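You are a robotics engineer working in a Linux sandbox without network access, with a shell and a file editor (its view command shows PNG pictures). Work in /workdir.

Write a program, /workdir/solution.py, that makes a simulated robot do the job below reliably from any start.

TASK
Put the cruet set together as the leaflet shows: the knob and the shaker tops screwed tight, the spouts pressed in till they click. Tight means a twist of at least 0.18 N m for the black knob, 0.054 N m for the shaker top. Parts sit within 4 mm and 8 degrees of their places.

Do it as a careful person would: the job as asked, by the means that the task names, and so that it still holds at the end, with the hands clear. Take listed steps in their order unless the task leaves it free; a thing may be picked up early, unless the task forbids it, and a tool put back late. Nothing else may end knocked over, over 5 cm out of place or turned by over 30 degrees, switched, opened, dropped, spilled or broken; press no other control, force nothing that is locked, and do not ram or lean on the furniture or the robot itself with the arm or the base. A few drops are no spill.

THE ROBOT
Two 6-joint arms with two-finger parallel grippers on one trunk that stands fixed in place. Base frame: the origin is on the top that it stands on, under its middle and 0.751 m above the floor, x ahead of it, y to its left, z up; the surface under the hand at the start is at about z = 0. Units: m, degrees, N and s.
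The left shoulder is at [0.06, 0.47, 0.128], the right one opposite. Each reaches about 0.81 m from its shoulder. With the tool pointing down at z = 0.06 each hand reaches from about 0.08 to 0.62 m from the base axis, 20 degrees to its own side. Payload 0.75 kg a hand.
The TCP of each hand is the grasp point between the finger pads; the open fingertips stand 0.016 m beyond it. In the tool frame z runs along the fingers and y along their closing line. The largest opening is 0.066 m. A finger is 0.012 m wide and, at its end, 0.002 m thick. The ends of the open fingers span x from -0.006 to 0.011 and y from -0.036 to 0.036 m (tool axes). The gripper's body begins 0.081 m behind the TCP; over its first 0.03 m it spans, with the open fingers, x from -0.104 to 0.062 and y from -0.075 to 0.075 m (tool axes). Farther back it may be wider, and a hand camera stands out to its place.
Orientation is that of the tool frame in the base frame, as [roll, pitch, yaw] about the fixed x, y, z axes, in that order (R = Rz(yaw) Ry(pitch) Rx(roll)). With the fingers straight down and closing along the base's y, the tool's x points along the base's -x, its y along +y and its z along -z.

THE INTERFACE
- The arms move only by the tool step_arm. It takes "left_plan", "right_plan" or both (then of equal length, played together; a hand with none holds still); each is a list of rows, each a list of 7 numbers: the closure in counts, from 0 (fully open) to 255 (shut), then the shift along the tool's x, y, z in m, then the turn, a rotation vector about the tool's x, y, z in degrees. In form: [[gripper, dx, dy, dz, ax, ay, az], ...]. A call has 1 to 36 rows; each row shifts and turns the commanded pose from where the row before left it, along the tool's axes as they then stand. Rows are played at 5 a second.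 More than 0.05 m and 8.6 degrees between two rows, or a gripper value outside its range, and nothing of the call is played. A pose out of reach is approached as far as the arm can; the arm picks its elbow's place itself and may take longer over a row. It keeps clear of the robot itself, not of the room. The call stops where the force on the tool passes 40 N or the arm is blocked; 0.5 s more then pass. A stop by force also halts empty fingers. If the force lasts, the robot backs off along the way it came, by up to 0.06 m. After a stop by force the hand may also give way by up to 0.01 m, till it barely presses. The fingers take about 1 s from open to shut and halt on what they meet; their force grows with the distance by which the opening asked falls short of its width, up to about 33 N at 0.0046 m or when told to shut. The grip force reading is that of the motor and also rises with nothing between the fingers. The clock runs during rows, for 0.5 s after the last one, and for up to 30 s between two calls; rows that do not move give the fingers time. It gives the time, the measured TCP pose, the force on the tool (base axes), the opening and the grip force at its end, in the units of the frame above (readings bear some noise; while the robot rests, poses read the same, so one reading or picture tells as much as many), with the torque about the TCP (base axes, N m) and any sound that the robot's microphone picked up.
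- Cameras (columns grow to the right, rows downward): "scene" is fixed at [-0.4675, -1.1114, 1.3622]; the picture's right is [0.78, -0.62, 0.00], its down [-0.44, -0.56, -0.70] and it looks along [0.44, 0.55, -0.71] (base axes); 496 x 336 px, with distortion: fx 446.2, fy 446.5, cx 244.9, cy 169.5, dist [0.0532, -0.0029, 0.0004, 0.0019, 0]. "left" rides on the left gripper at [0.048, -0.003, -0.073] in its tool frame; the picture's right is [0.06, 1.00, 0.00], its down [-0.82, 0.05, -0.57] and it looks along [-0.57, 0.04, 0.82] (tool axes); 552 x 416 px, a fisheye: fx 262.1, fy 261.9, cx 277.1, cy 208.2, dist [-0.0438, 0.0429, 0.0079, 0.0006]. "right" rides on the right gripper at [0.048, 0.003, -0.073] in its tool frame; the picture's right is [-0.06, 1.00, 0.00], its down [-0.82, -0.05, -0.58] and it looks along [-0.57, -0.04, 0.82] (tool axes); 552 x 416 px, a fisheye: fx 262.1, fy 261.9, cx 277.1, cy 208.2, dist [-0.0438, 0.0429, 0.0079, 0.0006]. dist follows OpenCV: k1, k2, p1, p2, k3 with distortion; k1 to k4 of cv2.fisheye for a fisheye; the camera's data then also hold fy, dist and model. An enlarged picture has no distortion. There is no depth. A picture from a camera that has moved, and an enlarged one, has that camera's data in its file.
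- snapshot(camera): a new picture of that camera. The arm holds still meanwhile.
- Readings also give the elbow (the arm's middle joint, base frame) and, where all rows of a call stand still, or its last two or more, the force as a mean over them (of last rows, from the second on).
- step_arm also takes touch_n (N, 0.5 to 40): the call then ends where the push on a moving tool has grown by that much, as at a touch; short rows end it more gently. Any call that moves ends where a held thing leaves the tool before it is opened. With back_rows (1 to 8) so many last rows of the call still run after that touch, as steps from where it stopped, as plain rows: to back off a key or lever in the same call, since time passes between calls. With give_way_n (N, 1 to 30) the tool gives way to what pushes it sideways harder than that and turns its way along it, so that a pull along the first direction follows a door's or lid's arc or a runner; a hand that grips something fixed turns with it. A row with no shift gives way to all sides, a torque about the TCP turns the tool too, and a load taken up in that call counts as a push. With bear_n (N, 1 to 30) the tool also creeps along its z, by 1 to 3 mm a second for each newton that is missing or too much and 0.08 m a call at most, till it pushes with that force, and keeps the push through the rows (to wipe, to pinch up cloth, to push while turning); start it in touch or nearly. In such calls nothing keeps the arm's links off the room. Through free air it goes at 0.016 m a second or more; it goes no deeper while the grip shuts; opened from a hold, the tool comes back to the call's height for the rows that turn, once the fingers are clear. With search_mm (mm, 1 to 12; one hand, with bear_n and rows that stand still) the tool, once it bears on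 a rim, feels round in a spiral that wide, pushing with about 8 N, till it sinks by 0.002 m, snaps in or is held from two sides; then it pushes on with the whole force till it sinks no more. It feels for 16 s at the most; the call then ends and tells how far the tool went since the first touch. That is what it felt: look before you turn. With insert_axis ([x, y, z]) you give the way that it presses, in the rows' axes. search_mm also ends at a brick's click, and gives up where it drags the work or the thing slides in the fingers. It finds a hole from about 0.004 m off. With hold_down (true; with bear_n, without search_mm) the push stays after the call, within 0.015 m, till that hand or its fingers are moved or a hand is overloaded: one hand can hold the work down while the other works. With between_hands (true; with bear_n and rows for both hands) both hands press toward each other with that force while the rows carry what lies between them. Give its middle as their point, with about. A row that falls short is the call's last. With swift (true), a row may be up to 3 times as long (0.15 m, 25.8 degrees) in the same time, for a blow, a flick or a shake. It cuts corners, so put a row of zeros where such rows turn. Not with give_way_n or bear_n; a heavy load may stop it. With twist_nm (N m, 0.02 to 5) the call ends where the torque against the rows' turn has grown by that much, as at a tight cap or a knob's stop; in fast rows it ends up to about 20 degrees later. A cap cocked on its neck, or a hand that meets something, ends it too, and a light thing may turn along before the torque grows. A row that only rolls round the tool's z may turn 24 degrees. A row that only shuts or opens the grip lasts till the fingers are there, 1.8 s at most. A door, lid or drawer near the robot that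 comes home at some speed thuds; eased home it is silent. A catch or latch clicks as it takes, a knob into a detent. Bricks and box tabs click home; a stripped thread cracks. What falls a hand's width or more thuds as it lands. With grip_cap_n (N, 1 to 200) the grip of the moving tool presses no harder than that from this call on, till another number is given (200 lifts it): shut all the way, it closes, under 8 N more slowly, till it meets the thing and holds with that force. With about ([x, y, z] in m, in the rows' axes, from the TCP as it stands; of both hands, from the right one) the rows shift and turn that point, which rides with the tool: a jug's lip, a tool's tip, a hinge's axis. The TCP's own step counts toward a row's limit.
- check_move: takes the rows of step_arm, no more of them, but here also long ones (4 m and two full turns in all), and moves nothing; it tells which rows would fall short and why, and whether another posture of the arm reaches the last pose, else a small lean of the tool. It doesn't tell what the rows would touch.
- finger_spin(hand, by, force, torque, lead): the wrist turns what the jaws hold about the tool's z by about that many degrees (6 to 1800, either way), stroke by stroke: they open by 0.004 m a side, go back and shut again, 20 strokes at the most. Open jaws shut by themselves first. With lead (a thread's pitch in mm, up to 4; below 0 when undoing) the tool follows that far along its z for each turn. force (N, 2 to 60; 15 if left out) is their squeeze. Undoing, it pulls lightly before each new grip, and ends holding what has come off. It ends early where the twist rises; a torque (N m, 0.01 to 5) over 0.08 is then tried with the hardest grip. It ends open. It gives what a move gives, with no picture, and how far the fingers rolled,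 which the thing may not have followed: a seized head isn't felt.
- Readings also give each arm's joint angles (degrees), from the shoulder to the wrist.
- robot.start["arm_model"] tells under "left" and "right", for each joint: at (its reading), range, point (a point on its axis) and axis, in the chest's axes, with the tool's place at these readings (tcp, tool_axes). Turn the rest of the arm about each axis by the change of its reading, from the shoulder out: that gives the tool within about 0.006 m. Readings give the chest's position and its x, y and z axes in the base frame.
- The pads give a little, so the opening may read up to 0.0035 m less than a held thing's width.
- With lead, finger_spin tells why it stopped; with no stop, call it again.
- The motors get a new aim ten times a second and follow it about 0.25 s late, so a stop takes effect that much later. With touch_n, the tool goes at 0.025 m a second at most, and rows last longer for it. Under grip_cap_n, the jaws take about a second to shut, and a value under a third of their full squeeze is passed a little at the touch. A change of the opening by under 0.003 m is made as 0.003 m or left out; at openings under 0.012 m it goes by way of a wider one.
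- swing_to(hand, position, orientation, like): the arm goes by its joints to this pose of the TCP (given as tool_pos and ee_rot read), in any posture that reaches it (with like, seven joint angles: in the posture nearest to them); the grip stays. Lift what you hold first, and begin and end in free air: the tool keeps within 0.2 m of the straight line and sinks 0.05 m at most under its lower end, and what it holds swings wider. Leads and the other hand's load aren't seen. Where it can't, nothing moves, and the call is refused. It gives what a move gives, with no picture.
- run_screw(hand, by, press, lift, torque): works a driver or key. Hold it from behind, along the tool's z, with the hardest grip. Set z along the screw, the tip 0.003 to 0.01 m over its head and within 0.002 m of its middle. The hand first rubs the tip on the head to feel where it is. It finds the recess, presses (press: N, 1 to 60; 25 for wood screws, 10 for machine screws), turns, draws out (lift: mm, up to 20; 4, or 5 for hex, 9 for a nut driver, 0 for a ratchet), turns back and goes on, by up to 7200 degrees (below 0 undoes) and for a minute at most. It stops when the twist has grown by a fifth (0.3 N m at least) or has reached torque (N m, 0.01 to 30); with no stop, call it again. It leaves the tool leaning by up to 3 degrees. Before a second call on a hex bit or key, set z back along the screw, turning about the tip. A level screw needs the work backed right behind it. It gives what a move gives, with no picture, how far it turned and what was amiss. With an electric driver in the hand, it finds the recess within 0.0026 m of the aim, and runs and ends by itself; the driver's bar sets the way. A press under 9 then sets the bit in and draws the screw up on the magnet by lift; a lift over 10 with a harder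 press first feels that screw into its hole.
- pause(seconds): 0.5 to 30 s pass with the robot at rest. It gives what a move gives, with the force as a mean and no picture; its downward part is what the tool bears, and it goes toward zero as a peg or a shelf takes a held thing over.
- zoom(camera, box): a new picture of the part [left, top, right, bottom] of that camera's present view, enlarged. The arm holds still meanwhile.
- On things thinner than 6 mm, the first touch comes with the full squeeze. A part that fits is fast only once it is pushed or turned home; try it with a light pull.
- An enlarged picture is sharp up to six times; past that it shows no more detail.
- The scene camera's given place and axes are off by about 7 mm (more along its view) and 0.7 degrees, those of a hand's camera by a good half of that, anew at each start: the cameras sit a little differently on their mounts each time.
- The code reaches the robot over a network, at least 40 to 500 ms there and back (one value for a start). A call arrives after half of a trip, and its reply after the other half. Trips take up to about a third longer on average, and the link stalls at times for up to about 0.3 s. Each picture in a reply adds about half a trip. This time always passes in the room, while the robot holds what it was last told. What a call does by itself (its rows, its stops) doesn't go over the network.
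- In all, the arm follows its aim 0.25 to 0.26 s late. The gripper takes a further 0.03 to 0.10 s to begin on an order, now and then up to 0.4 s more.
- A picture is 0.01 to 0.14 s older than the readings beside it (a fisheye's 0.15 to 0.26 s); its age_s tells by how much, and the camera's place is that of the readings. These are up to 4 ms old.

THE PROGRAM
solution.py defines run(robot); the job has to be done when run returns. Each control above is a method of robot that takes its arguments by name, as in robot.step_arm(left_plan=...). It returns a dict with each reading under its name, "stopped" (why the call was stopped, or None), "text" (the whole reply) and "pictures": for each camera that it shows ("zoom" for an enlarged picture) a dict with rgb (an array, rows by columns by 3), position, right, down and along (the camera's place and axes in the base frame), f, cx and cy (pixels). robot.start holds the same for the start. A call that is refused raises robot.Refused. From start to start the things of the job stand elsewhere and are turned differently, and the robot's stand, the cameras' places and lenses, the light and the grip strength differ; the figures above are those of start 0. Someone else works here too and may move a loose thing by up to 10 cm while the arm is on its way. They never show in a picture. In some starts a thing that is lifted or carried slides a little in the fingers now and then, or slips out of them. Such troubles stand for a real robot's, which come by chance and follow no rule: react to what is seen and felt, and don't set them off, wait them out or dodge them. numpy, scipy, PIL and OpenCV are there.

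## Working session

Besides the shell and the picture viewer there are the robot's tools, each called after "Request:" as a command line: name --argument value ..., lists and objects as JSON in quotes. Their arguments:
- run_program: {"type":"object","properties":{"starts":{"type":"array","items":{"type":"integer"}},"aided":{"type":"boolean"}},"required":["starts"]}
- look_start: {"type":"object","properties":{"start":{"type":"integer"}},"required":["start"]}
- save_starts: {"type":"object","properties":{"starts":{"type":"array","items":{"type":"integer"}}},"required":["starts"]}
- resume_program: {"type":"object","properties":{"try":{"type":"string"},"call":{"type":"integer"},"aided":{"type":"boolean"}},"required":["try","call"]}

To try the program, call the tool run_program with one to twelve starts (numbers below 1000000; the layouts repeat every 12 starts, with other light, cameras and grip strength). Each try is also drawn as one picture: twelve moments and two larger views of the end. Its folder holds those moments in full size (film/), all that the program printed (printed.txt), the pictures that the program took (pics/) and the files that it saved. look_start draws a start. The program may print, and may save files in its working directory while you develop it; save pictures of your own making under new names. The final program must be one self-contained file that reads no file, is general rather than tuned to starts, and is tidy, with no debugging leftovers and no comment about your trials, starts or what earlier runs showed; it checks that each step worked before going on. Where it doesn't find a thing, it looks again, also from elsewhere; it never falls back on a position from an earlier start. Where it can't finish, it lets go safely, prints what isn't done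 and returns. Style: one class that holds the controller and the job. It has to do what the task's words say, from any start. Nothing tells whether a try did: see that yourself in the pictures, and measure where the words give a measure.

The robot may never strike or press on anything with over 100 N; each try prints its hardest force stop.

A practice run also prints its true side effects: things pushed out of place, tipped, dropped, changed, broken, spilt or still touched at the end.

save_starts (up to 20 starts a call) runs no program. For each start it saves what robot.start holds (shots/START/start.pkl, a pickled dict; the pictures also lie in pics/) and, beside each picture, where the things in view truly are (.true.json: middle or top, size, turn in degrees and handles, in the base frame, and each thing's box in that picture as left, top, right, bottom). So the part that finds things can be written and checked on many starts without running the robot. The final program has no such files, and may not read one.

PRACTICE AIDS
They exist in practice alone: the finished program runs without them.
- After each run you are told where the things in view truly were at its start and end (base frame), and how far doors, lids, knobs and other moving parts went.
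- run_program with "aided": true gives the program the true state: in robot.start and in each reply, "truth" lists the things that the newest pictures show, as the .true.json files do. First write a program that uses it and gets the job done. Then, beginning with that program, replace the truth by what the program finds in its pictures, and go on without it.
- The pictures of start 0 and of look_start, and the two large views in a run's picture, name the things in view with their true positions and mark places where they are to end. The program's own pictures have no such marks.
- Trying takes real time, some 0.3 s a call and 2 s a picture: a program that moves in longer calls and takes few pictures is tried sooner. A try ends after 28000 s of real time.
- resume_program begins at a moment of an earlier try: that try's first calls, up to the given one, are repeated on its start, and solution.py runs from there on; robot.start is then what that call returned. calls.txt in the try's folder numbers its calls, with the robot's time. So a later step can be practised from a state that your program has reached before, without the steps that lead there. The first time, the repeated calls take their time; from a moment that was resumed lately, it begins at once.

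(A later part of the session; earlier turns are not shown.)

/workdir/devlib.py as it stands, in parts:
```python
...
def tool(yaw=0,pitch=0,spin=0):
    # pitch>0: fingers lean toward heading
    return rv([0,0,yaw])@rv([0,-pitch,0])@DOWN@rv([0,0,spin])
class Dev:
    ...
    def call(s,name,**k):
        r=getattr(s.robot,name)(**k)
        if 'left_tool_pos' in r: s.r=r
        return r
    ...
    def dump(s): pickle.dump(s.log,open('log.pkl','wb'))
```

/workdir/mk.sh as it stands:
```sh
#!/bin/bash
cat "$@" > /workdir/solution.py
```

Request:
run_program --starts '[0,1,5]'

```text
start 0: the program ran to its end; ended at 147 s after 101 calls; force stops 0; side effects: none; picture: runs/007_start0/film.png
truly, at the start (base frame, m): cruet stand middle [0.282, 0.007, 0.091], turned -92.0 degrees; holed rack middle [0.376, 0.29, 0.036], turned -90.0 degrees; wooden stem middle [0.274, 0.39, 0.058], turned -90.0 degrees; white collar middle [0.269, 0.325, 0.015], turned -90.0 degrees; oil bottle middle [0.419, -0.165, 0.064], turned 56.0 degrees; vinegar bottle middle [0.437, -0.453, 0.022], turned -177.0 degrees; salt caster middle [0.339, -0.18, 0.044], turned -75.0 degrees; pepper caster middle [0.324, -0.256, 0.044], turned 153.0 degrees; sugar caster middle [0.12, -0.344, 0.018], turned -87.0 degrees; mustard pot middle [0.49, -0.246, 0.018], turned -88.0 degrees; blue liner middle [0.257, 0.211, 0.037], turned 113.0 degrees; mustard lid middle [0.205, 0.168, 0.018], turned -93.0 degrees; mustard dipper middle [0.219, -0.34, 0.05], turned -90.0 degrees; black knob middle [0.269, 0.26, 0.027], turned -90.0 degrees; pouring spout middle [0.285, -0.339, 0.022], turned -114.0 degrees; pouring spout middle [0.251, -0.241, 0.022], turned 102.0 degrees
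truly, at the end (base frame, m): cruet stand middle [0.282, 0.007, 0.091], turned -92.0 degrees; holed rack middle [0.376, 0.29, 0.036], turned -90.0 degrees; wooden stem middle [0.274, 0.39, 0.058], turned -90.0 degrees; white collar middle [0.269, 0.325, 0.015], turned -90.0 degrees; oil bottle middle [0.419, -0.165, 0.064], turned 56.0 degrees; vinegar bottle middle [0.437, -0.453, 0.022], turned -177.0 degrees; salt caster middle [0.339, -0.18, 0.044], turned -75.0 degrees; pepper caster middle [0.324, -0.256, 0.044], turned 153.0 degrees; sugar caster middle [0.12, -0.344, 0.018], turned -87.0 degrees; mustard pot middle [0.49, -0.246, 0.018], turned -88.0 degrees; blue liner middle [0.257, 0.211, 0.037], turned 113.0 degrees; mustard lid middle [0.205, 0.168, 0.018], turned -93.0 degrees; mustard dipper middle [0.219, -0.34, 0.05], turned -90.0 degrees; black knob middle [0.269, 0.26, 0.027], turned -90.0 degrees; pouring spout middle [0.285, -0.339, 0.022], turned -114.0 degrees; pouring spout middle [0.251, -0.241, 0.022], turned 102.0 degrees

start 1: the program ran to its end; ended at 182 s after 101 calls; force stops 0; side effects: none; picture: runs/007_start1/film.png
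truly, at the start (base frame, m): cruet stand middle [0.335, -0.004, 0.091], turned -163.0 degrees; holed rack middle [0.376, 0.29, 0.036], turned -90.0 degrees; wooden stem middle [0.274, 0.39, 0.058], turned -90.0 degrees; white collar middle [0.269, 0.325, 0.015], turned -90.0 degrees; oil bottle middle [0.353, -0.172, 0.064], turned -134.0 degrees; vinegar bottle middle [0.418, -0.348, 0.064], turned 60.0 degrees; salt caster middle [0.271, -0.201, 0.044], turned 145.0 degrees; pepper caster middle [0.309, -0.27, 0.044], turned -90.0 degrees; sugar caster middle [0.299, -0.336, 0.044], turned -114.0 degrees; mustard pot middle [0.365, -0.278, 0.033], turned -49.0 degrees; blue liner middle [0.256, 0.185, 0.037], turned -23.0 degrees; mustard lid middle [0.171, 0.198, 0.013], turned -78.0 degrees; mustard dipper middle [0.219, -0.34, 0.05], turned -90.0 degrees; black knob middle [0.269, 0.26, 0.027], turned -90.0 degrees; pouring spout middle [0.177, -0.253, 0.022], turned -141.0 degrees; pouring spout middle [0.132, -0.282, 0.012], turned 179.0 degrees
truly, at the end (base frame, m): cruet stand middle [0.355, -0.042, 0.096], turned -144.0 degrees; holed rack middle [0.376, 0.29, 0.036], turned -90.0 degrees; wooden stem middle [0.274, 0.39, 0.058], turned -90.0 degrees; white collar middle [0.269, 0.325, 0.015], turned -90.0 degrees; oil bottle middle [0.355, -0.175, 0.064], turned -134.0 degrees; vinegar bottle middle [0.418, -0.348, 0.064], turned 60.0 degrees; salt caster middle [0.271, -0.201, 0.044], turned 145.0 degrees; pepper caster middle [0.309, -0.27, 0.044], turned -90.0 degrees; sugar caster middle [0.299, -0.336, 0.044], turned -114.0 degrees; mustard pot middle [0.365, -0.278, 0.033], turned -49.0 degrees; blue liner middle [0.256, 0.185, 0.037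], turned -23.0 degrees; mustard lid middle [0.171, 0.198, 0.013], turned -78.0 degrees; mustard dipper middle [0.219, -0.34, 0.05], turned -90.0 degrees; black knob middle [0.269, 0.26, 0.027], turned -90.0 degrees; pouring spout middle [0.176, -0.251, 0.022], turned 138.0 degrees; pouring spout middle [0.132, -0.282, 0.012], turned 179.0 degrees

start 5: the program ran to its end; ended at 151 s after 101 calls; force stops 0; side effects: none; picture: runs/007_start5/film.png
truly, at the start (base frame, m): cruet stand middle [0.227, -0.022, 0.091], turned -169.0 degrees; holed rack middle [0.376, 0.29, 0.036], turned -90.0 degrees; wooden stem middle [0.274, 0.39, 0.058], turned -90.0 degrees; white collar middle [0.237, 0.431, 0.012], turned 90.0 degrees; oil bottle middle [0.445, -0.17, 0.064], turned 165.0 degrees; vinegar bottle middle [0.533, -0.403, 0.022], turned -117.0 degrees; salt caster middle [0.292, -0.195, 0.044], turned -110.0 degrees; pepper caster middle [0.309, -0.27, 0.044], turned -90.0 degrees; sugar caster middle [0.141, -0.275, 0.034], turned -10.0 degrees; mustard pot middle [0.369, -0.335, 0.033], turned -15.0 degrees; blue liner middle [0.211, 0.112, 0.014], turned 0.0 degrees; mustard lid middle [0.192, 0.199, 0.018], turned 73.0 degrees; mustard dipper middle [0.219, -0.34, 0.05], turned -90.0 degrees; black knob middle [0.269, 0.26, 0.027], turned -90.0 degrees; pouring spout middle [0.264, -0.359, 0.022], turned -16.0 degrees; pouring spout middle [0.16, -0.345, 0.011], turned 147.0 degrees
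truly, at the end (base frame, m): cruet stand middle [0.233, -0.017, 0.091], turned -168.0 degrees; holed rack middle [0.376, 0.29, 0.036], turned -90.0 degrees; wooden stem middle [0.274, 0.39, 0.058], turned -90.0 degrees; oil bottle middle [0.445, -0.17, 0.064], turned 165.0 degrees; vinegar bottle middle [0.533, -0.403, 0.022], turned -117.0 degrees; salt caster middle [0.292, -0.195, 0.044], turned -110.0 degrees; pepper caster middle [0.309, -0.27, 0.044], turned -90.0 degrees; sugar caster middle [0.141, -0.275, 0.034], turned -10.0 degrees; mustard pot middle [0.369, -0.335, 0.033], turned -15.0 degrees; blue liner middle [0.211, 0.112, 0.014], turned 0.0 degrees; mustard lid middle [0.192, 0.199, 0.018], turned 73.0 degrees; mustard dipper middle [0.219, -0.34, 0.05], turned -90.0 degrees; black knob middle [0.269, 0.26, 0.027], turned -90.0 degrees; pouring spout middle [0.264, -0.359, 0.022], turned -16.0 degrees; pouring spout middle [0.16, -0.345, 0.011], turned 147.0 degrees; shaker top middle [0.205, 0.372, 0.019], turned -103.0 degrees
```

```bash
cd /workdir; ls runs; head -20 runs/007*/out.txt | cut -c1-130; tail -n 2 runs/00[789]*/out.txt
```

```text
002_start1
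003_start0
004_start0
005_start0
006_start0
007_start0
007_start1
007_start5
==> runs/007_start0/out.txt <==
 t 2.9 p [0.2852 0.019  0.2546] err mm [-0.6  1.1  2.8] deg [-0.2 -0.1 -0.1] F [-1.4, 4.9, -2.4] w 0.066
4.221437931060791
 t 5.7 p [2.967e-01 1.000e-04 2.246e-01] err mm [ 0.3 -1.9 -7.3] deg [0.9 0.5 0.3] F [2.8, -4.2, 1.5] w 0.066
7.7710120677948
 t 7.9 p [0.2923 0.0134 0.2526] err mm [-0.9  1.9  1.4] deg [-0.3 -0.   0.1] F [-1.9, 1.8, 0.0] w 0.066
10.108061790466309
 t 9.7 p [0.2932 0.0103 0.2517] err mm [-2.9 22.2  3.3] deg [   2.3    4.4 -109.8] F [-0.5, 1.4, 0.0] w 0.066
12.281227827072144
 t 10.7 p [0.2939 0.0089 0.25  ] err mm [  74.5 -160.3  -16.5] deg [  0.3  -1.4 -78.8] F [-0.2, -0.2, 0.4] w 0.066
13.944626092910767
 t 13.4 p [0.261  0.0094 0.2402] err mm [  49.9 -127.   -27.1] deg [  1.2  -0.4 -78.9] F [2.3, -4.0, 1.2] w 0.066
16.908846139907837
 t 16.0 p [0.2889 0.0019 0.2192] err mm [  64.  -159.2  -16. ] deg [  0.4  -1.4 -78.8] F [0.3, -2.4, 1.3] w 0.066
19.904088258743286
 t 21.3 p [0.2775 0.0029 0.1579] err mm [  56.4 -145.5  -27.7] deg [  1.1  -0.3 -79. ] F [-0.3, 0.1, -1.0] w 0.066
24.729194164276123
 t 22.8 p [ 0.2872 -0.0348  0.1886] err mm [ -76.5 -195.2  -67. ] deg [ -0.2  -2.5 -43.9] F [-1.2, 1.4, 0.8] w 0.066
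26.830885410308838
 t 25.6 p [ 0.289  -0.0431  0.174 ] err mm [ -81.1 -199.   -79.8] deg [  0.9  -1.7 -44.1] F [2.3, -5.9, 0.9] w 0.066
29.65241241455078

==> runs/007_start1/out.txt <==
 t 3.4 p [0.2836 0.0184 0.2549] err mm [-2.2  0.5  3.1] deg [-0.4 -0.2 -0.1] F [-1.9, 4.1, -2.6] w 0.066
3.716541290283203
 t 6.9 p [0.2963 0.0003 0.2249] err mm [-0.1 -1.7 -7. ] deg [0.9 0.3 0.2] F [0.9, -3.6, 1.6] w 0.066
7.754199266433716
 t 9.9 p [0.2934 0.0138 0.2545] err mm [0.2 2.3 3.3] deg [-0.6 -0.1  0.3] F [-0.7, 1.3, -1.7] w 0.066
10.812212467193604
 t 11.8 p [0.2934 0.0139 0.2546] err mm [-2.7 25.8  6.2] deg [   3.6    4.9 -137.1] F [-1.1, 0.6, 0.4] w 0.066
12.937674760818481
 t 13.5 p [0.2932 0.0135 0.254 ] err mm [  73.8 -155.7  -12.5] deg [  -0.    -0.7 -106.2] F [-0.9, 1.1, 0.1] w 0.066
15.04719066619873
 t 17.0 p [0.2657 0.0278 0.2414] err mm [  54.6 -108.6  -25.9] deg [   0.3    0.4 -106. ] F [3.4, -4.6, 1.0] w 0.066
18.382226705551147
 t 20.3 p [0.2857 0.01   0.2191] err mm [  60.8 -151.1  -16.1] deg [ 1.00e-01 -2.00e-01 -1.06e+02] F [2.4, -2.9, 1.7] w 0.066
21.758572101593018
 t 26.4 p [0.2749 0.0155 0.1599] err mm [  53.8 -132.9  -25.7] deg [ 1.000e-01  8.000e-01 -1.061e+02] F [2.4, -4.1, 0.1] w 0.066
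27.061649560928345
 t 28.7 p [ 0.2621 -0.038   0.1989] err mm [-101.6 -198.4  -56.7] deg [ -0.6  -1.7 -76.9] F [-0.5, 2.1, -0.4] w 0.066
29.599331855773926
 t 32.2 p [ 0.2571 -0.0461  0.1931] err mm [-113.  -202.   -60.7] deg [ -0.   -1.1 -77.1] F [-1.0, 4.0, -2.2] w 0.066
33.49335980415344

==> runs/007_start5/out.txt <==
 t 3.4 p [0.2853 0.0197 0.2544] err mm [-0.5  1.8  2.6] deg [ 0.1 -0.2 -0.4] F [-2.5, 3.6, -2.2] w 0.0661
3.670034646987915
 t 6.3 p [ 2.958e-01 -1.000e-04  2.247e-01] err mm [-0.6 -2.1 -7.2] deg [ 1.   0.2 -0.1] F [2.2, -3.6, 0.4] w 0.0661
7.234231948852539
 t 8.6 p [0.293  0.0147 0.2527] err mm [-0.2  3.2  1.5] deg [-0.4 -0.3  0.1] F [-1.1, 3.1, -1.7] w 0.0661
9.688075065612793
 t 9.7 p [0.293  0.0147 0.2527] err mm [-3.1 26.6  4.3] deg [   3.7    5.  -140.8] F [-1.6, 2.8, -1.7] w 0.0661
11.3289794921875
 t 10.9 p [0.2934 0.0135 0.2527] err mm [  74.  -155.7  -13.8] deg [ 1.000e-01 -6.000e-01 -1.099e+02] F [-1.5, 2.5, -0.3] w 0.0661
13.156885385513306
 t 13.6 p [0.2663 0.0304 0.2438] err mm [  55.2 -106.   -23.5] deg [   0.4    0.4 -110. ] F [0.6, -0.8, -0.7] w 0.0661
16.225048065185547
 t 16.3 p [0.2854 0.0104 0.2135] err mm [  60.5 -150.7  -21.7] deg [   0.2    0.8 -110.2] F [1.5, -4.1, 1.0] w 0.0661
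19.204728364944458
 t 21.6 p [0.2766 0.0185 0.1593] err mm [  55.5 -129.9  -26.3] deg [   0.3    1.1 -110.2] F [2.2, -4.4, 0.8] w 0.0661
24.11946415901184
 t 23.4 p [ 0.2583 -0.0386  0.1982] err mm [-105.4 -199.   -57.4] deg [ -0.2  -1.4 -82.3] F [-0.1, 1.7, 0.2] w 0.0661
26.48466682434082
 t 26.3 p [ 0.254  -0.0457  0.1959] err mm [-116.1 -201.6  -57.9] deg [ -0.3  -1.  -82.5] F [-1.7, 3.8, -1.5] w 0.0661
29.5375394821167
==> runs/007_start0/out.txt <==
 t 144.3 p [ 0.29   -0.267   0.1672] err mm [-23.8 -34.6 -14.8] deg [-0.7  5.   1.3] F [0.5, 0.0, 0.4] w 0.066
147.5552463531494

==> runs/007_start1/out.txt <==
 t 178.1 p [ 0.2997 -0.2656  0.1692] err mm [-14.1 -33.2 -12.8] deg [-0.9  5.1  3.8] F [0.3, -1.4, -0.1] w 0.066
173.0896213054657

==> runs/007_start5/out.txt <==
 t 148.2 p [ 0.2796 -0.2676  0.168 ] err mm [-34.2 -35.2 -14. ] deg [-0.1  4.  -1.2] F [0.9, -0.8, 0.2] w 0.0661
151.96830463409424
```

```bash
cd /workdir; head -12 runs/007_start5/calls.txt; cat > e4.py <<'E'
def run(robot):
    d=Dev(robot); rng=np.random.default_rng(1)
    sg=1;h='left'
    poses=[]
    for (x,y) in [(0.30,0.0)]:
        for k in range(4):
            yaw=[0,-60,-110,40][k]*sg+rng.uniform(-15,15); pitch=[0,20,0,25][k]*rng.uniform(0,1.5)
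            poses.append(([x+rng.uniform(-.02,.02),sg*y+rng.uniform(-.02,.02),rng.uniform(0.23,0.30) if y<0.1 else rng.uniform(0.18,0.27)],tool(yaw,pitch)))
            print(yaw,pitch)
    d.cmd[h]=(np.array(poses[2][0]),poses[2][1])
    rows=d.rows(h,*poses[3],v=0.04)
    print(len(rows),rows[0])
    print(robot.check_move(left_plan=rows)['text'])
    r=d.call('step_arm',left_plan=rows); print(r['text'])
E
./mk.sh devlib.py e4.py
```

```text
1 1.9 s swing_to
2 3.4 s step_arm
3 3.6 s snapshot
4 6.3 s step_arm
5 6.5 s snapshot
6 8.6 s step_arm
7 8.8 s snapshot
8 9.7 s step_arm
9 9.9 s snapshot
10 10.9 s step_arm
11 11.0 s snapshot
12 13.6 s step_arm
```

Request:
resume_program --try "007_start5" --call 7

```text
start 5: the program ran to its end; ended at 10 s after 2 calls; force stops 0; side effects: none; picture: runs/008_start5/film.png
truly, at the start (base frame, m): cruet stand middle [0.227, -0.022, 0.091], turned -169.0 degrees; holed rack middle [0.376, 0.29, 0.036], turned -90.0 degrees; wooden stem middle [0.274, 0.39, 0.058], turned -90.0 degrees; white collar middle [0.237, 0.431, 0.012], turned 90.0 degrees; oil bottle middle [0.445, -0.17, 0.064], turned 165.0 degrees; vinegar bottle middle [0.533, -0.403, 0.022], turned -117.0 degrees; salt caster middle [0.292, -0.195, 0.044], turned -110.0 degrees; pepper caster middle [0.309, -0.27, 0.044], turned -90.0 degrees; sugar caster middle [0.141, -0.275, 0.034], turned -10.0 degrees; mustard pot middle [0.369, -0.335, 0.033], turned -15.0 degrees; blue liner middle [0.211, 0.112, 0.014], turned 0.0 degrees; mustard lid middle [0.192, 0.199, 0.018], turned 73.0 degrees; mustard dipper middle [0.219, -0.34, 0.05], turned -90.0 degrees; black knob middle [0.269, 0.26, 0.027], turned -90.0 degrees; pouring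 spout middle [0.264, -0.359, 0.022], turned -16.0 degrees; pouring spout middle [0.16, -0.345, 0.011], turned 147.0 degrees
truly, at the end (base frame, m): cruet stand middle [0.227, -0.022, 0.091], turned -169.0 degrees; holed rack middle [0.376, 0.29, 0.036], turned -90.0 degrees; wooden stem middle [0.274, 0.39, 0.058], turned -90.0 degrees; white collar middle [0.237, 0.431, 0.012], turned 90.0 degrees; vinegar bottle middle [0.533, -0.403, 0.022], turned -117.0 degrees; salt caster middle [0.292, -0.195, 0.044], turned -110.0 degrees; pepper caster middle [0.309, -0.27, 0.044], turned -90.0 degrees; sugar caster middle [0.141, -0.275, 0.034], turned -10.0 degrees; mustard pot middle [0.369, -0.335, 0.033], turned -15.0 degrees; blue liner middle [0.211, 0.112, 0.014], turned 0.0 degrees; mustard lid middle [0.192, 0.199, 0.018], turned 73.0 degrees; mustard dipper middle [0.219, -0.34, 0.05], turned -90.0 degrees; pouring spout middle [0.264, -0.359, 0.022], turned -16.0 degrees; pouring spout middle [0.16, -0.345, 0.011], turned 147.0 degrees; shaker top middle [0.205, 0.372, 0.019], turned -103.0 degrees; shaker top middle [0.149, 0.323, 0.009], turned -73.0 degrees
0.3546487410077006 0.0
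-62.300206530822734 24.831077814613252
-102.3946067397558 0.0
38.60493668441954 5.026563646768678
18 [0, -0.0012346408478320719, 0.00043829249616058404, 0.000158983567749204, -0.3435518768639947, -0.12165964071970281, -7.826995684208608]
left hand would fall short: row 1, 9, 12, 14, 16, 18 (row 1: the arm is stretched; short by 0.003 m and 8.0 degrees; no clear posture reaches the last pose from here; it does with the tool turned by [-23.0, -19.0, -3.0] degrees about the base axes)
time_s: 9.9
left_tool_pos: [0.2929, 0.0146, 0.2527]
left_ee_rot: [179.6, 0.3, 77.7]
left_ft_force: [-1.6, 2.6, -1.6]
left_ft_torque: [-0.06, -0.01, 0.0]
left_gripper_width: 0.0661
left_finger_force: 0.1
left_joint angles: [63.0, 42.4, 0.0, 19.2, -0.2, 118.1, -39.4]
left_elbow: [0.1719, 0.2508, 0.31]
left hand out of reach, approached as far as the arm can: row 1 (row 1: the arm is stretched; short by 0.004 m and 8.0 degrees)
right_tool_pos: [0.222, -0.5205, 0.3184]
right_ee_rot: [179.9, -0.3, -179.8]
right_ft_force: [1.6, 0.2, 1.3]
right_ft_torque: [0.0, -0.07, -0.03]
right_gripper_width: 0.0661
right_finger_force: 0.1
right_joint angles: [-17.2, -32.3, 0.0, 101.8, 0.0, 110.8, -17.5]
right_elbow: [-0.0451, -0.437, 0.4131]
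left joints allow a turn about the tool's z of: [130.0, -210.0]
chest position: [-0.0002, -0.0002, 0.1282]
chest axes: [[1.0, 0.0, 0.0], [0.0, 1.0, 0.0], [0.0, 0.0, 1.0]]
```

```bash
cd /workdir; cat > kin.py <<'E'
import numpy as np, pickle
from scipy.spatial.transform import Rotation as Rot
J=[0,1,3,4,5,6]
def skew(a): return np.array([[0,-a[2],a[1]],[a[2],0,-a[0]],[-a[1],a[0],0]])
def rotax(a,t):
    K=skew(a); return np.eye(3)+np.sin(t)*K+(1-np.cos(t))*K@K
class Chain:
    def __init__(s,start,h):
        m=start['arm_model'][h]; c=np.array([0,0,0.1279])
        s.q0=np.radians(np.array(m['at'])[J]); s.pt=np.array(m['point'])[J]+c
        s.ax=np.array(m['axis'])[J]; s.ax/=np.linalg.norm(s.ax,axis=1)[:,None]
        s.T0=np.eye(4); s.T0[:3,3]=np.array(m['tcp'])+c
        u,_,v=np.linalg.svd(np.array(m['tool_axes']).T); s.T0[:3,:3]=u@v
    def fk(s,q,full=False):
        T=np.eye(4); A=[];P=[]
        for a,p,d in zip(s.ax,s.pt,q-s.q0):
            A.append(T[:3,:3]@a); P.append(T[:3,:3]@p+T[:3,3])
            M=np.eye(4); M[:3,:3]=rotax(a,d); M[:3,3]=p-M[:3,:3]@p; T=T@M
        return (T@s.T0,np.array(A),np.array(P)) if full else T@s.T0
if __name__=='__main__':
    np.set_printoptions(precision=4,suppress=True,linewidth=150)
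    for st in (0,5):
        s=pickle.load(open(f'shots/{st}/start.pkl','rb'))
        for h in('left','right'):
            c=Chain(s,h); T,A,P=c.fk(np.zeros(6),True); print(st,h); print(T); print(np.hstack([A,P]))
    for st in range(12):
        s=pickle.load(open(f'shots/{st}/start.pkl','rb'))
        for h in('left','right'):
            p=s['pictures'][h]; R=Rot.from_euler('xyz',s[h+'_ee_rot'],degrees=True).as_matrix()
            if st<3: print(R.T@(p['position']-s[h+'_tool_pos']), R.T@p['right'],R.T@p['down'],R.T@p['along'])
E
python3 kin.py
```

```text
0 left
[[ 1.      0.001  -0.0008  0.1194]
 [-0.001   1.     -0.      0.47  ]
 [ 0.0008  0.      1.      0.9277]
 [ 0.      0.      0.      1.    ]]
[[ 0.      0.     -1.      0.06    0.47    0.0799]
 [ 0.      1.      0.      0.06    0.47    0.1279]
 [ 0.      1.      0.      0.1195  0.47    0.428 ]
 [ 0.     -0.     -1.      0.1195  0.47    0.6279]
 [ 0.0001  1.      0.      0.1195  0.47    0.728 ]
 [ 0.     -0.     -1.      0.1195  0.4701  0.8328]]
0 right
[[ 1.     -0.0009 -0.0008  0.1194]
 [ 0.0009  1.     -0.     -0.47  ]
 [ 0.0008  0.      1.      0.9276]
 [ 0.      0.      0.      1.    ]]
[[ 0.      0.      1.      0.06   -0.47    0.0799]
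 [ 0.0001  1.      0.      0.06   -0.47    0.1279]
 [ 0.0001  1.     -0.      0.1196 -0.47    0.4279]
 [ 0.0001 -0.      1.      0.1196 -0.47    0.6279]
 [ 0.0001  1.     -0.      0.1195 -0.47    0.7278]
 [-0.     -0.      1.      0.1195 -0.47    0.8325]]
5 left
[[ 1.      0.0008 -0.0007  0.1194]
 [-0.0008  1.     -0.      0.47  ]
 [ 0.0007  0.      1.      0.9276]
 [ 0.      0.      0.      1.    ]]
[[ 0.      0.     -1.      0.06    0.47    0.0799]
 [ 0.0001  1.      0.      0.06    0.47    0.1279]
 [ 0.0001  1.     -0.      0.1195  0.47    0.4279]
 [-0.0001 -0.     -1.      0.1195  0.47    0.628 ]
 [ 0.      1.      0.      0.1195  0.47    0.7279]
 [-0.0001  0.0001 -1.      0.1194  0.47    0.8327]]
5 right
[[ 1.     -0.0007 -0.0007  0.1195]
 [ 0.0007  1.      0.0001 -0.47  ]
 [ 0.0007 -0.0001  1.      0.9276]
 [ 0.      0.      0.      1.    ]]
[[ 0.      0.      1.      0.06   -0.47    0.0799]
 [ 0.      1.      0.      0.06   -0.47    0.1279]
 [ 0.      1.     -0.      0.1195 -0.47    0.4279]
 [ 0.0001 -0.      1.      0.1195 -0.47    0.6279]
 [ 0.0001  1.     -0.0001  0.1195 -0.47    0.7279]
 [ 0.0001  0.0002  1.      0.1195 -0.47    0.8326]]
[ 0.0484 -0.0026 -0.0744] [ 0.0607  0.9982 -0.0007] [-0.8168  0.0492 -0.5748] [-0.5737  0.0355  0.8183]
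[ 0.0479  0.0024 -0.0726] [-0.06    0.9981  0.0004] [-0.8164 -0.0489 -0.5753] [-0.5742 -0.0348  0.818 ]
[ 0.0482 -0.0027 -0.0744] [ 0.0591  0.9983 -0.0012] [-0.8164  0.0477 -0.5754] [-0.5745  0.0349  0.8179]
[ 0.0474  0.0026 -0.0725] [-0.0604  0.9982 -0.0015] [-0.8167 -0.0503 -0.5748] [-0.5738 -0.0334  0.8183]
[ 0.0483 -0.0027 -0.0744] [0.061  0.9982 0.0009] [-0.8172  0.0504 -0.5741] [-0.5731  0.0343  0.8188]
[ 0.0475  0.0026 -0.0725] [-0.0589  0.9983  0.0005] [-0.8166 -0.0478 -0.5753] [-0.5743 -0.0344  0.818 ]
```

```bash
cd /workdir; cat > cam.py <<'E'
import numpy as np, cv2
def Rcam(p):
    R=np.array([p['right'],p['down'],p['along']]).T
    u,_,v=np.linalg.svd(R); return u@v
def rays(p,uv):
    uv=np.asarray(uv,float).reshape(-1,2)
    x=(uv[:,0]-p['cx'])/p['f']; y=(uv[:,1]-p['cy'])/p.get('fy',p['f'])
    if p.get('model')=='fisheye':
        k=p['dist']; rd=np.hypot(x,y)+1e-12; t=rd.copy()
        for _ in range(8):
            t2=t*t
            t-=(t*(1+t2*(k[0]+t2*(k[1]+t2*(k[2]+t2*k[3]))))-rd)/(1+t2*(3*k[0]+t2*(5*k[1]+t2*(7*k[2]+9*t2*k[3]))))
        return np.c_[x/rd*np.sin(t),y/rd*np.sin(t),np.cos(t)]
    if p.get('model')=='radial':
        xy=cv2.undistortPoints(np.c_[x,y][:,None],np.eye(3),np.array(p['dist']))[:,0]; x,y=xy.T
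    d=np.c_[x,y,np.ones_like(x)]; return d/np.linalg.norm(d,axis=1)[:,None]
def proj(p,X):
    X=np.asarray(X,float)
    if p.get('model')=='fisheye':
        k=p['dist']; r=np.hypot(X[...,0],X[...,1])+1e-12; t=np.arctan2(r,X[...,2]); t2=t*t
        s=t*(1+t2*(k[0]+t2*(k[1]+t2*(k[2]+t2*k[3]))))/r
        x,y=X[...,0]*s,X[...,1]*s
    else:
        x,y=X[...,0]/X[...,2],X[...,1]/X[...,2]
        if p.get('model')=='radial':
            k=p['dist']; r2=x*x+y*y; s=1+r2*(k[0]+r2*(k[1]+r2*k[4]))
            x,y=x*s+2*k[2]*x*y+k[3]*(r2+2*x*x),y*s+k[2]*(r2+2*y*y)+2*k[3]*x*y
    return np.stack([x*p['f']+p['cx'],y*p.get('fy',p['f'])+p['cy']],-1)
E
python3 - <<'E'
import pickle,cv2,numpy as np
L=pickle.load(open('/workdir/runs/007_start0/log.pkl','rb'))[1:]
ims=[cv2.resize(l[2]['rgb'][::-1,::-1,::-1],None,fx=.5,fy=.5,interpolation=cv2.INTER_AREA) for l in L[:48]]
cv2.imwrite('/workdir/v/m.png',np.vstack([np.hstack(ims[i:i+6]) for i in range(0,48,6)]))
E
```

```text
(no output)
```

View /workdir/v/m.png

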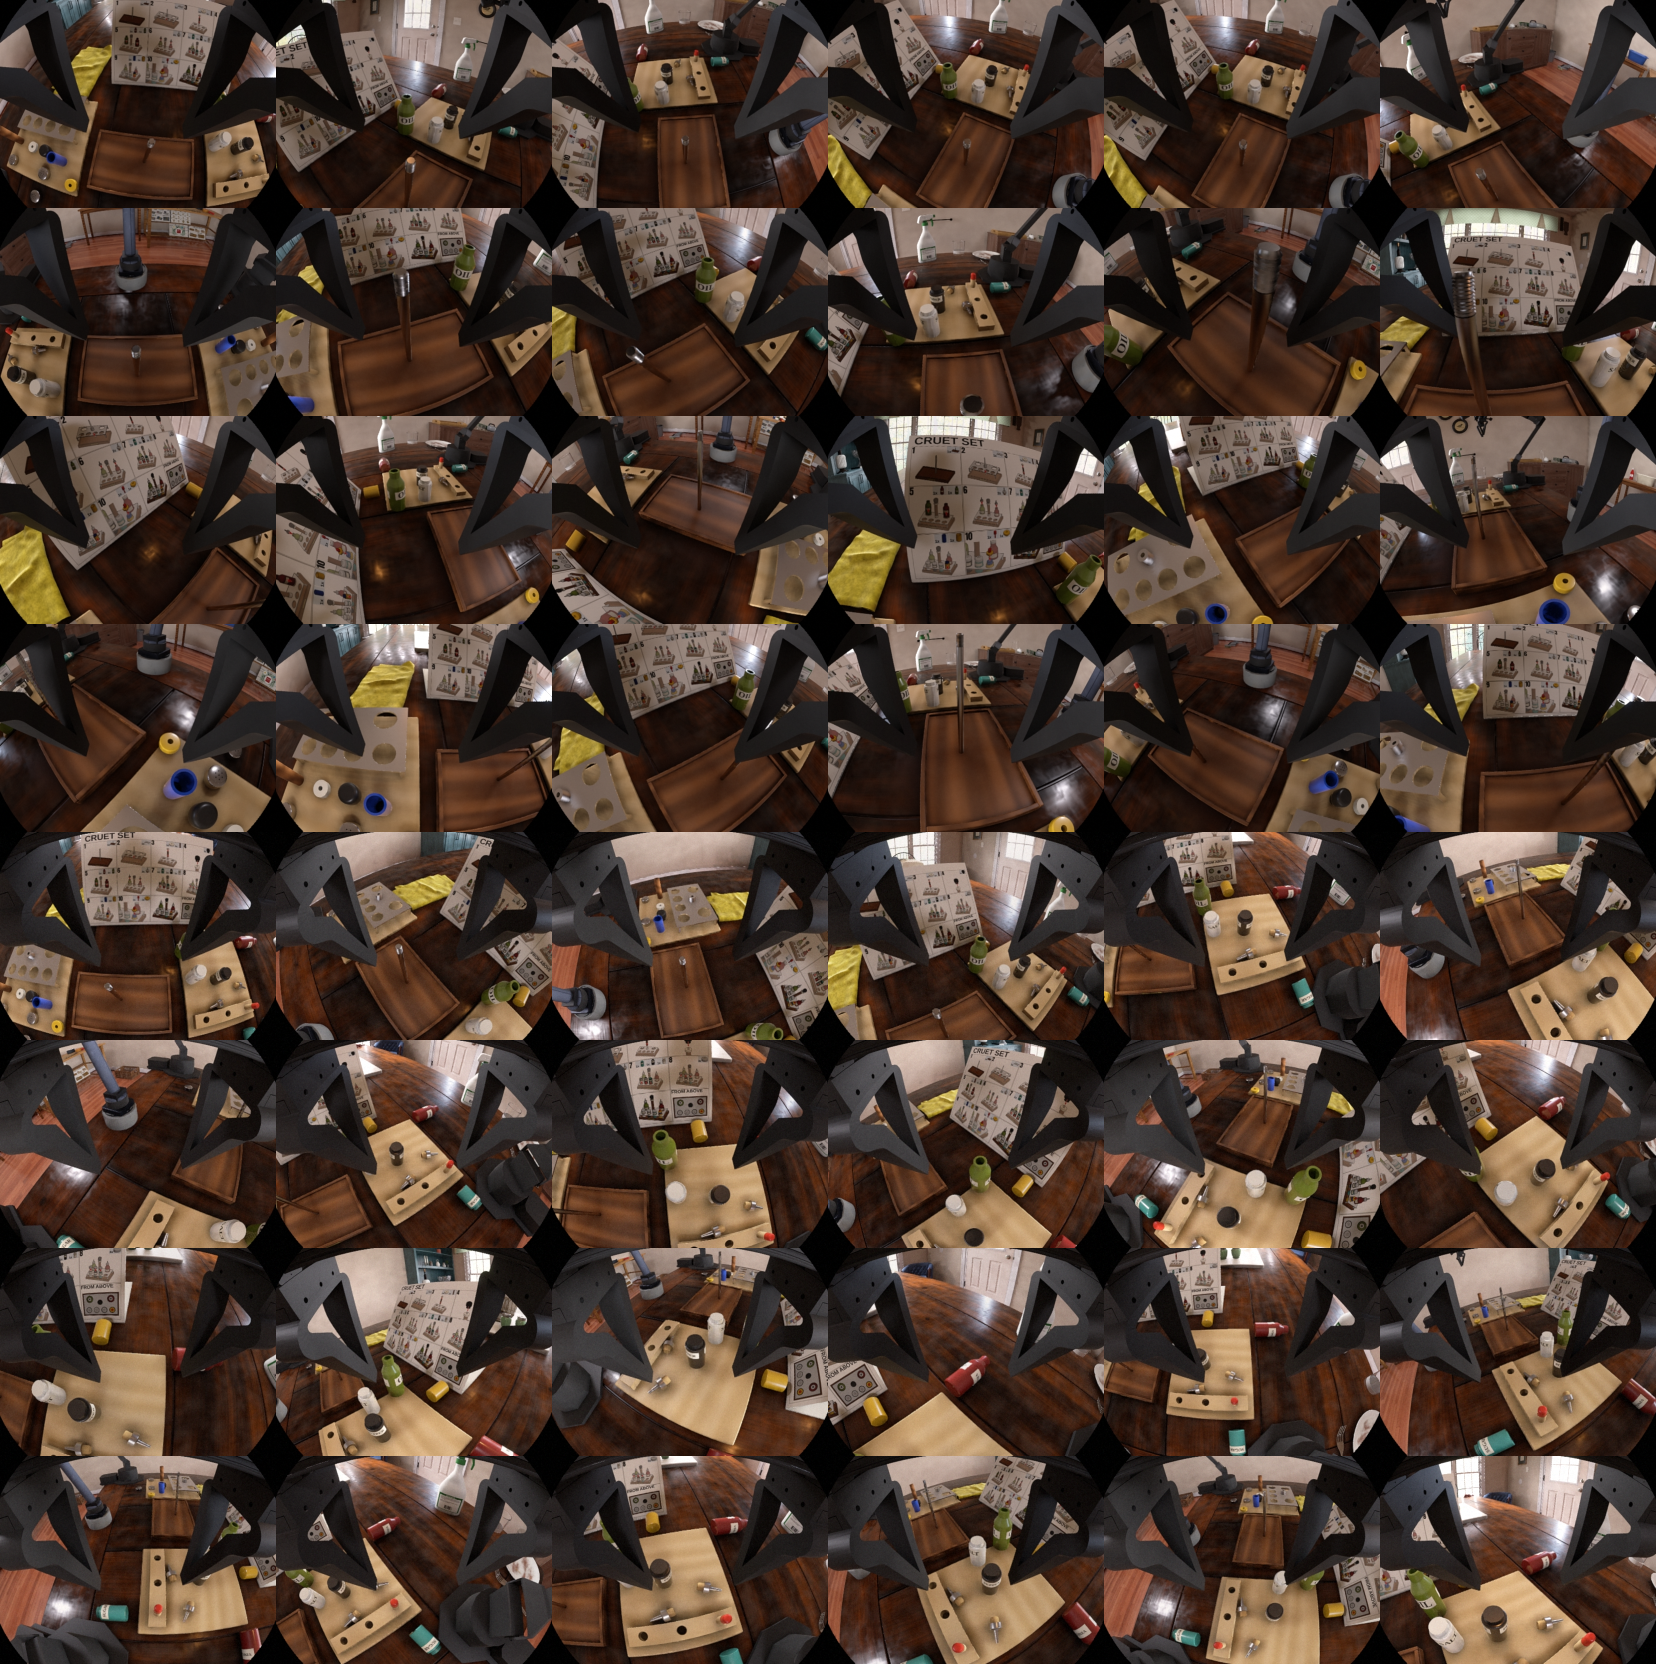

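```bash
cd /workdir; cat > sfm.py <<'E'
import pickle,cv2,numpy as np,sys,time
from scipy.spatial.transform import Rotation as Rot
import scipy.sparse as sp, scipy.sparse.linalg as spl
from cam import *
np.set_printoptions(precision=2,suppress=True,linewidth=160)
def feats(p,mask):
    g=cv2.cvtColor(p['rgb'],cv2.COLOR_RGB2GRAY)
    g=(np.sqrt(g/255.)*255).astype(np.uint8)
    k,d=cv2.SIFT_create(2000,contrastThreshold=0.015).detectAndCompute(g,mask)
    d=np.sqrt(d/(d.sum(1,keepdims=True)+1e-9))
    uv=np.array([a.pt for a in k])-0.25
    return uv,rays(p,uv),d
def sfm(L):
    masks={}
    for h in('left','right'):
        S=np.array([cv2.cvtColor(l[2]['rgb'],cv2.COLOR_RGB2GRAY) for l in L if l[1]==h]).astype(float)
        m=(np.percentile(S,92,axis=0)>88)|((np.mgrid[:416,:552][0]<130)&(np.hypot(*(np.mgrid[:416,:552]-np.array([208,277])[:,None,None]))<290))
        masks[h]=cv2.erode(cv2.morphologyEx(m.astype(np.uint8),cv2.MORPH_OPEN,np.ones((7,7))),np.ones((7,7)))*255
    F=[feats(l[2],masks[l[1]]) for l in L]
    R=[Rcam(l[2]) for l in L]; C=[np.array(l[2]['position']) for l in L]
    par={}
    def find(a):
        while par.setdefault(a,a)!=a: a=par[a]
        return a
    for i in range(len(L)):
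        for j in range(i):
            s=F[i][2]@F[j][2].T; b=s.argmax(1); a=np.arange(len(b))
            top=s[a,b]; s2=s.copy(); s2[a,b]=0; sec=s2.max(1)
            ok=(s.argmax(0)[b]==a)&((1-top)<0.6*(1-sec))
            a,b=a[ok],b[ok]
            di=F[i][1][a]@R[i].T; dj=F[j][1][b]@R[j].T; t=C[j]-C[i]
            n=np.cross(t,di); n/=np.linalg.norm(n,axis=1)[:,None]+1e-9
            if np.linalg.norm(t)<0.03: continue
            ok=abs((n*dj).sum(1))<0.2
            a,b=a[ok],b[ok]
            if len(a)<15: continue
            x1=F[i][1][a];x2=F[j][1][b]
            ok=(x1[:,2]>.2)&(x2[:,2]>.2); a,b,x1,x2=a[ok],b[ok],x1[ok],x2[ok]
            if len(a)<15: continue
            E,m=cv2.findEssentialMat(x1[:,:2]/x1[:,2:],x2[:,:2]/x2[:,2:],np.eye(3),cv2.RANSAC,0.999,0.005)
            if m is None or m.sum()<14: continue
            for u,v in zip(a[m.ravel()>0],b[m.ravel()>0]): par[find((i,u))]=find((j,v))
    tr={}
    for k in list(par): tr.setdefault(find(k),[]).append(k)
    tr=[t for t in tr.values() if len({a for a,_ in t})==len(t) and len(t)>=3]
    X=[];obs=[]
    for t in tr:
        A=np.zeros((3,3));b=np.zeros(3)
        for i,u in t:
            d=R[i]@F[i][1][u]; M=np.eye(3)-np.outer(d,d); A+=M; b+=M@C[i]
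        x=np.linalg.solve(A+1e-9*np.eye(3),b)
        e=[((x-C[i])/np.linalg.norm(x-C[i]))@(R[i]@F[i][1][u]) for i,u in t]
        if min(e)<0.96 or np.linalg.norm(x-C[t[0][0]])<0.08 or np.linalg.norm(x)>5: continue
        for i,u in t: obs.append((i,len(X),*F[i][1][u]))
        X.append(x)
    obs=np.array(obs); X=np.array(X)
    return np.array(R),np.array(C),X,obs
def skews(v):
    K=np.zeros((len(v),3,3)); K[:,0,1]=-v[:,2];K[:,0,2]=v[:,1];K[:,1,0]=v[:,2];K[:,1,2]=-v[:,0];K[:,2,0]=-v[:,1];K[:,2,1]=v[:,0]; return K
def ba(R0,C0,X,obs):
    R=R0.copy();C=C0.copy();X=X.copy();n=len(R)
    ci=obs[:,0].astype(int);pi=obs[:,1].astype(int);b=obs[:,2:]
    for it,sc in enumerate([.05]*4+[.02]*4+[.008]*4+[.003]*8):
        v=X[pi]-C[ci]; r=np.linalg.norm(v,axis=1); u=v/r[:,None]; d=np.einsum('nij,nj->ni',R[ci],b)
        e=u-d; en=np.linalg.norm(e,axis=1); w=1/np.sqrt(1+(en/sc)**2)/0.002*(en<6*sc)
        P=(np.eye(3)-u[:,:,None]*u[:,None,:])/r[:,None,None]
        Jb=np.concatenate([skews(d),-P,P],2)*w[:,None,None]
        cols=np.c_[ci[:,None]*6+np.arange(6),6*n+pi[:,None]*3+np.arange(3)]
        Jm=sp.csr_matrix((Jb.ravel(),(np.repeat(np.arange(3*len(e)),9),np.repeat(cols,3,0).ravel())),shape=(3*len(e),6*n+3*len(X)))
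        pw=np.r_[np.tile([1/.1]*3+[1/.01]*3,n),np.ones(3*len(X))*1.0]
        pr=np.r_[np.c_[Rot.from_matrix(R@R0.transpose(0,2,1)).as_rotvec(),C-C0].ravel(),np.zeros(3*len(X))]
        H=Jm.T@Jm+sp.diags(pw**2+np.r_[np.zeros(6*n),np.ones(3*len(X))*50]); g=Jm.T@(e*w[:,None]).ravel()+pw**2*pr
        dx=-spl.spsolve(H.tocsc(),g)
        dc=dx[:6*n].reshape(n,6); R=Rot.from_rotvec(dc[:,:3]).as_matrix()@R; C+=dc[:,3:]; X+=dx[6*n:].reshape(-1,3)
    inl=en<0.006
    return R,C,X,inl,en
if __name__=='__main__':
    run=sys.argv[1]
    log=pickle.load(open(f'runs/{run}/log.pkl','rb')); L=[l for l in log[1:] if l[1]!='scene' and l[2].get('model')=='fisheye']
    R0,C0,X,obs=sfm(L); print(len(X),len(obs))
    R,C,X,inl,en=ba(R0,C0,X,obs); print(inl.mean(),np.median(en)*262)
    pickle.dump((R,C,X,obs,inl),open(f'runs/{run}/sfm.pkl','wb'))
    for i,l in enumerate(L):
        print(i,l[1][0],(inl&(obs[:,0]==i)).sum(),'tool-rot',Rot.from_matrix(R0[i].T@R[i]).as_rotvec(degrees=True),'mm',(C[i]-C0[i])*1e3,np.array(l[3][l[1]+'_joint angles'])[[0,1,3,4,5,6]].round())
E
time python3 sfm.py 007_start0
```

```text
1763 9290
0.9180839612486544 0.28457082874353423
0 l 328 tool-rot [ 0.32  2.34 -0.91] mm [ 9.65  3.76 -6.62] [ 63.  38.  28.   0. 114.  64.]
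1 l 280 tool-rot [ 1.49  2.05 -1.7 ] mm [ 4.04 -7.16 -1.96] [64. 17. 71. -1. 68.  2.]
2 l 248 tool-rot [ 1.66  0.94 -1.83] mm [-5.42 -4.89 -5.32] [ 63.  44.  15.   0. 120. -39.]
3 l 273 tool-rot [ 1.67  1.47 -1.36] mm [ 1.16 -5.79 -5.91] [ 63.  45.  14.  -1. 120.  -8.]
4 l 285 tool-rot [ 1.64  1.5  -1.37] mm [ 0.96 -5.65 -5.49] [ 63.  45.  15.  -1. 119.  -8.]
5 l 127 tool-rot [ 1.14  0.71 -2.69] mm [-11.52  -2.66  -2.44] [ 61.  27.  50.  14.  97. -69.]
6 l 83 tool-rot [-0.16  0.12 -2.91] mm [-10.56  10.63  -6.88] [  64.   38.   34.   -1.  107. -124.]
7 l 276 tool-rot [ 1.14  2.5  -1.59] mm [11.21  0.87 -6.87] [66. 33. 56. -2. 91. 39.]
8 l 234 tool-rot [ 1.29  2.08 -1.07] mm [ 9.09 -1.64 -7.48] [ 66.  52.  14.  -2. 112.  26.]
9 l 160 tool-rot [ 1.53  1.17 -2.44] mm [-3.54 -5.53 -4.43] [ 63.  35.  50.   8.  83. -41.]
10 l 102 tool-rot [ 0.88  0.52 -3.08] mm [-8.18  4.39 -7.87] [ 64.  36.  54.  -1.  87. -84.]
11 l 269 tool-rot [ 0.7   2.88 -0.93] mm [16.87  3.49 -1.99] [ 72.  26.  74. -31.  63.  66.]
12 l 315 tool-rot [ 1.08  1.65 -1.54] mm [ 7.43 -2.38 -2.58] [ 48.  50.  18.  -1. 109.  -2.]
13 l 212 tool-rot [ 1.08  0.98 -2.19] mm [-5.2  -3.47 -0.15] [ 47.  44.  29.   5. 102. -62.]
14 l 121 tool-rot [ 0.43  0.41 -2.53] mm [-9.4   7.17 -4.05] [  50.   54.   13.   -1.  109. -114.]
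15 l 274 tool-rot [ 0.68  2.37 -1.48] mm [14.26  2.24  1.98] [ 53.  26.  65. -17.  66.  39.]
16 l 212 tool-rot [ 0.94  2.28 -2.16] mm [ 7.98 -1.59 -3.3 ] [55.  4. 95. -2. 78. 17.]
17 l 77 tool-rot [ 0.8   1.91 -2.51] mm [-7.61 -4.67  3.65] [ 41.  -3. 115.  27.  60. -89.]
18 l 42 tool-rot [ 0.94  1.1  -3.51] mm [-10.42   5.51  -3.95] [ 56.   4. 105.  -2.  68. -91.]
19 l 138 tool-rot [ 0.41  2.47 -1.83] mm [11.    4.13 -3.89] [ 55.   2. 101.  -4.  72.  50.]
20 l 323 tool-rot [ 1.25  2.25 -1.89] mm [ 7.64 -1.81 -4.18] [59. 22. 69. -2. 86. 20.]
21 l 113 tool-rot [ 1.2   1.72 -2.74] mm [-5.06 -3.75 -0.49] [ 52.  13.  95.  14.  61. -62.]
22 l 75 tool-rot [ 0.55  0.65 -3.25] mm [-11.     5.94  -6.42] [  59.   17.   79.   -2.   81. -101.]
23 l 287 tool-rot [ 0.72  2.85 -1.59] mm [13.84  3.55 -2.02] [ 64.  13.  90. -14.  65.  54.]
24 r 361 tool-rot [-0.41  0.82  1.2 ] mm [ 0.27 -0.12 12.11] [ 61.  44.  17.   0. 121.  59.]
25 r 156 tool-rot [-1.5   0.39  0.91] mm [-3.22 -1.94 10.96] [ 63.  30.  45.  -0. 104.   7.]
26 r 178 tool-rot [-1.75 -0.07  0.44] mm [-4.94 -5.33 11.34] [ 62.  44.  14.   0. 121. -17.]
27 r 272 tool-rot [0.52 0.25 1.57] mm [ 1.58  1.27 12.42] [ 69.  47.  14. -22. 124.  88.]
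28 r 195 tool-rot [-0.01  0.79  1.26] mm [2.25 1.1  3.68] [ 63.  -9. 102.   4.  90.  74.]
29 r 111 tool-rot [-1.68  0.11  0.79] mm [-3.08 -1.04  2.83] [ 60. -10. 110.   5.  75. -11.]
30 r 91 tool-rot [-1.77 -0.99  0.13] mm [-2.19 -4.87  3.5 ] [ 64.  -4. 104.   4.  83. -61.]
31 r 156 tool-rot [0.46 0.45 1.32] mm [ 3.1  -0.4   4.24] [66. -8. 96. -3. 96. 97.]
32 r 176 tool-rot [-0.27  0.94  1.37] mm [1.01 2.92 6.92] [43.  9. 83.  2. 92. 45.]
33 r 262 tool-rot [-1.7   0.36  1.06] mm [-5.6  -0.89  5.09] [ 38.   3.  85.   6.  86. -17.]
34 r 96 tool-rot [-1.76 -0.95 -0.05] mm [-3.74 -3.82  5.74] [ 41.   8.  86.   2.  90. -78.]
35 r 103 tool-rot [0.65 0.56 1.2 ] mm [4.27 2.69 7.39] [45. 10. 86.  2. 89. 83.]
36 r 96 tool-rot [-0.56  0.96  1.39] mm [0.99 5.29 2.88] [ 23.   0. 103.   1.  82.  14.]
37 r 202 tool-rot [-2.08  0.38  1.05] mm [-5.64  1.54 -0.45] [ 11. -15. 113.  22.  66. -50.]
38 r 45 tool-rot [-2.02 -1.17 -0.1 ] mm [-3.22 -2.53  0.48] [ 21.   0. 103.   2.  82. -99.]
39 r 85 tool-rot [0.62 0.27 1.74] mm [2.64 4.88 2.01] [ 24.  -5. 106. -11.  78.  66.]
40 r 174 tool-rot [-0.43  0.91  1.32] mm [-1.02  2.19 -1.  ] [ 34. -27. 112.   2.  99.  32.]
41 r 143 tool-rot [-1.82  0.42  0.87] mm [-3.91 -0.49 -2.77] [ 30. -42. 132.  13.  80. -39.]
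42 r 114 tool-rot [-2.11 -0.41  0.24] mm [-4.11 -3.58 -3.26] [ 38. -30. 120.   2.  94. -60.]
43 r 112 tool-rot [0.64 0.6  1.17] mm [ 2.59  1.06 -1.04] [ 41. -32. 120.   1.  96.  76.]
44 r 158 tool-rot [-0.06  0.86  1.42] mm [1.78 3.6  1.79] [ 41. -12. 113.   2.  84.  49.]
45 r 158 tool-rot [-1.91  0.26  0.83] mm [-3.71  0.09 -0.19] [ 34. -19. 119.   6.  78. -34.]
46 r 122 tool-rot [-2.1  -0.64  0.19] mm [-6.23 -5.23  1.28] [ 41.  -8.  95.   2.  97. -60.]
47 r 109 tool-rot [ 0.46 -0.05  1.89] mm [2.55 3.47 2.7 ] [ 55.  -9. 114. -22.  76.  90.]
real	1m10.222s
user	1m21.453s
sys	0m2.984s
```

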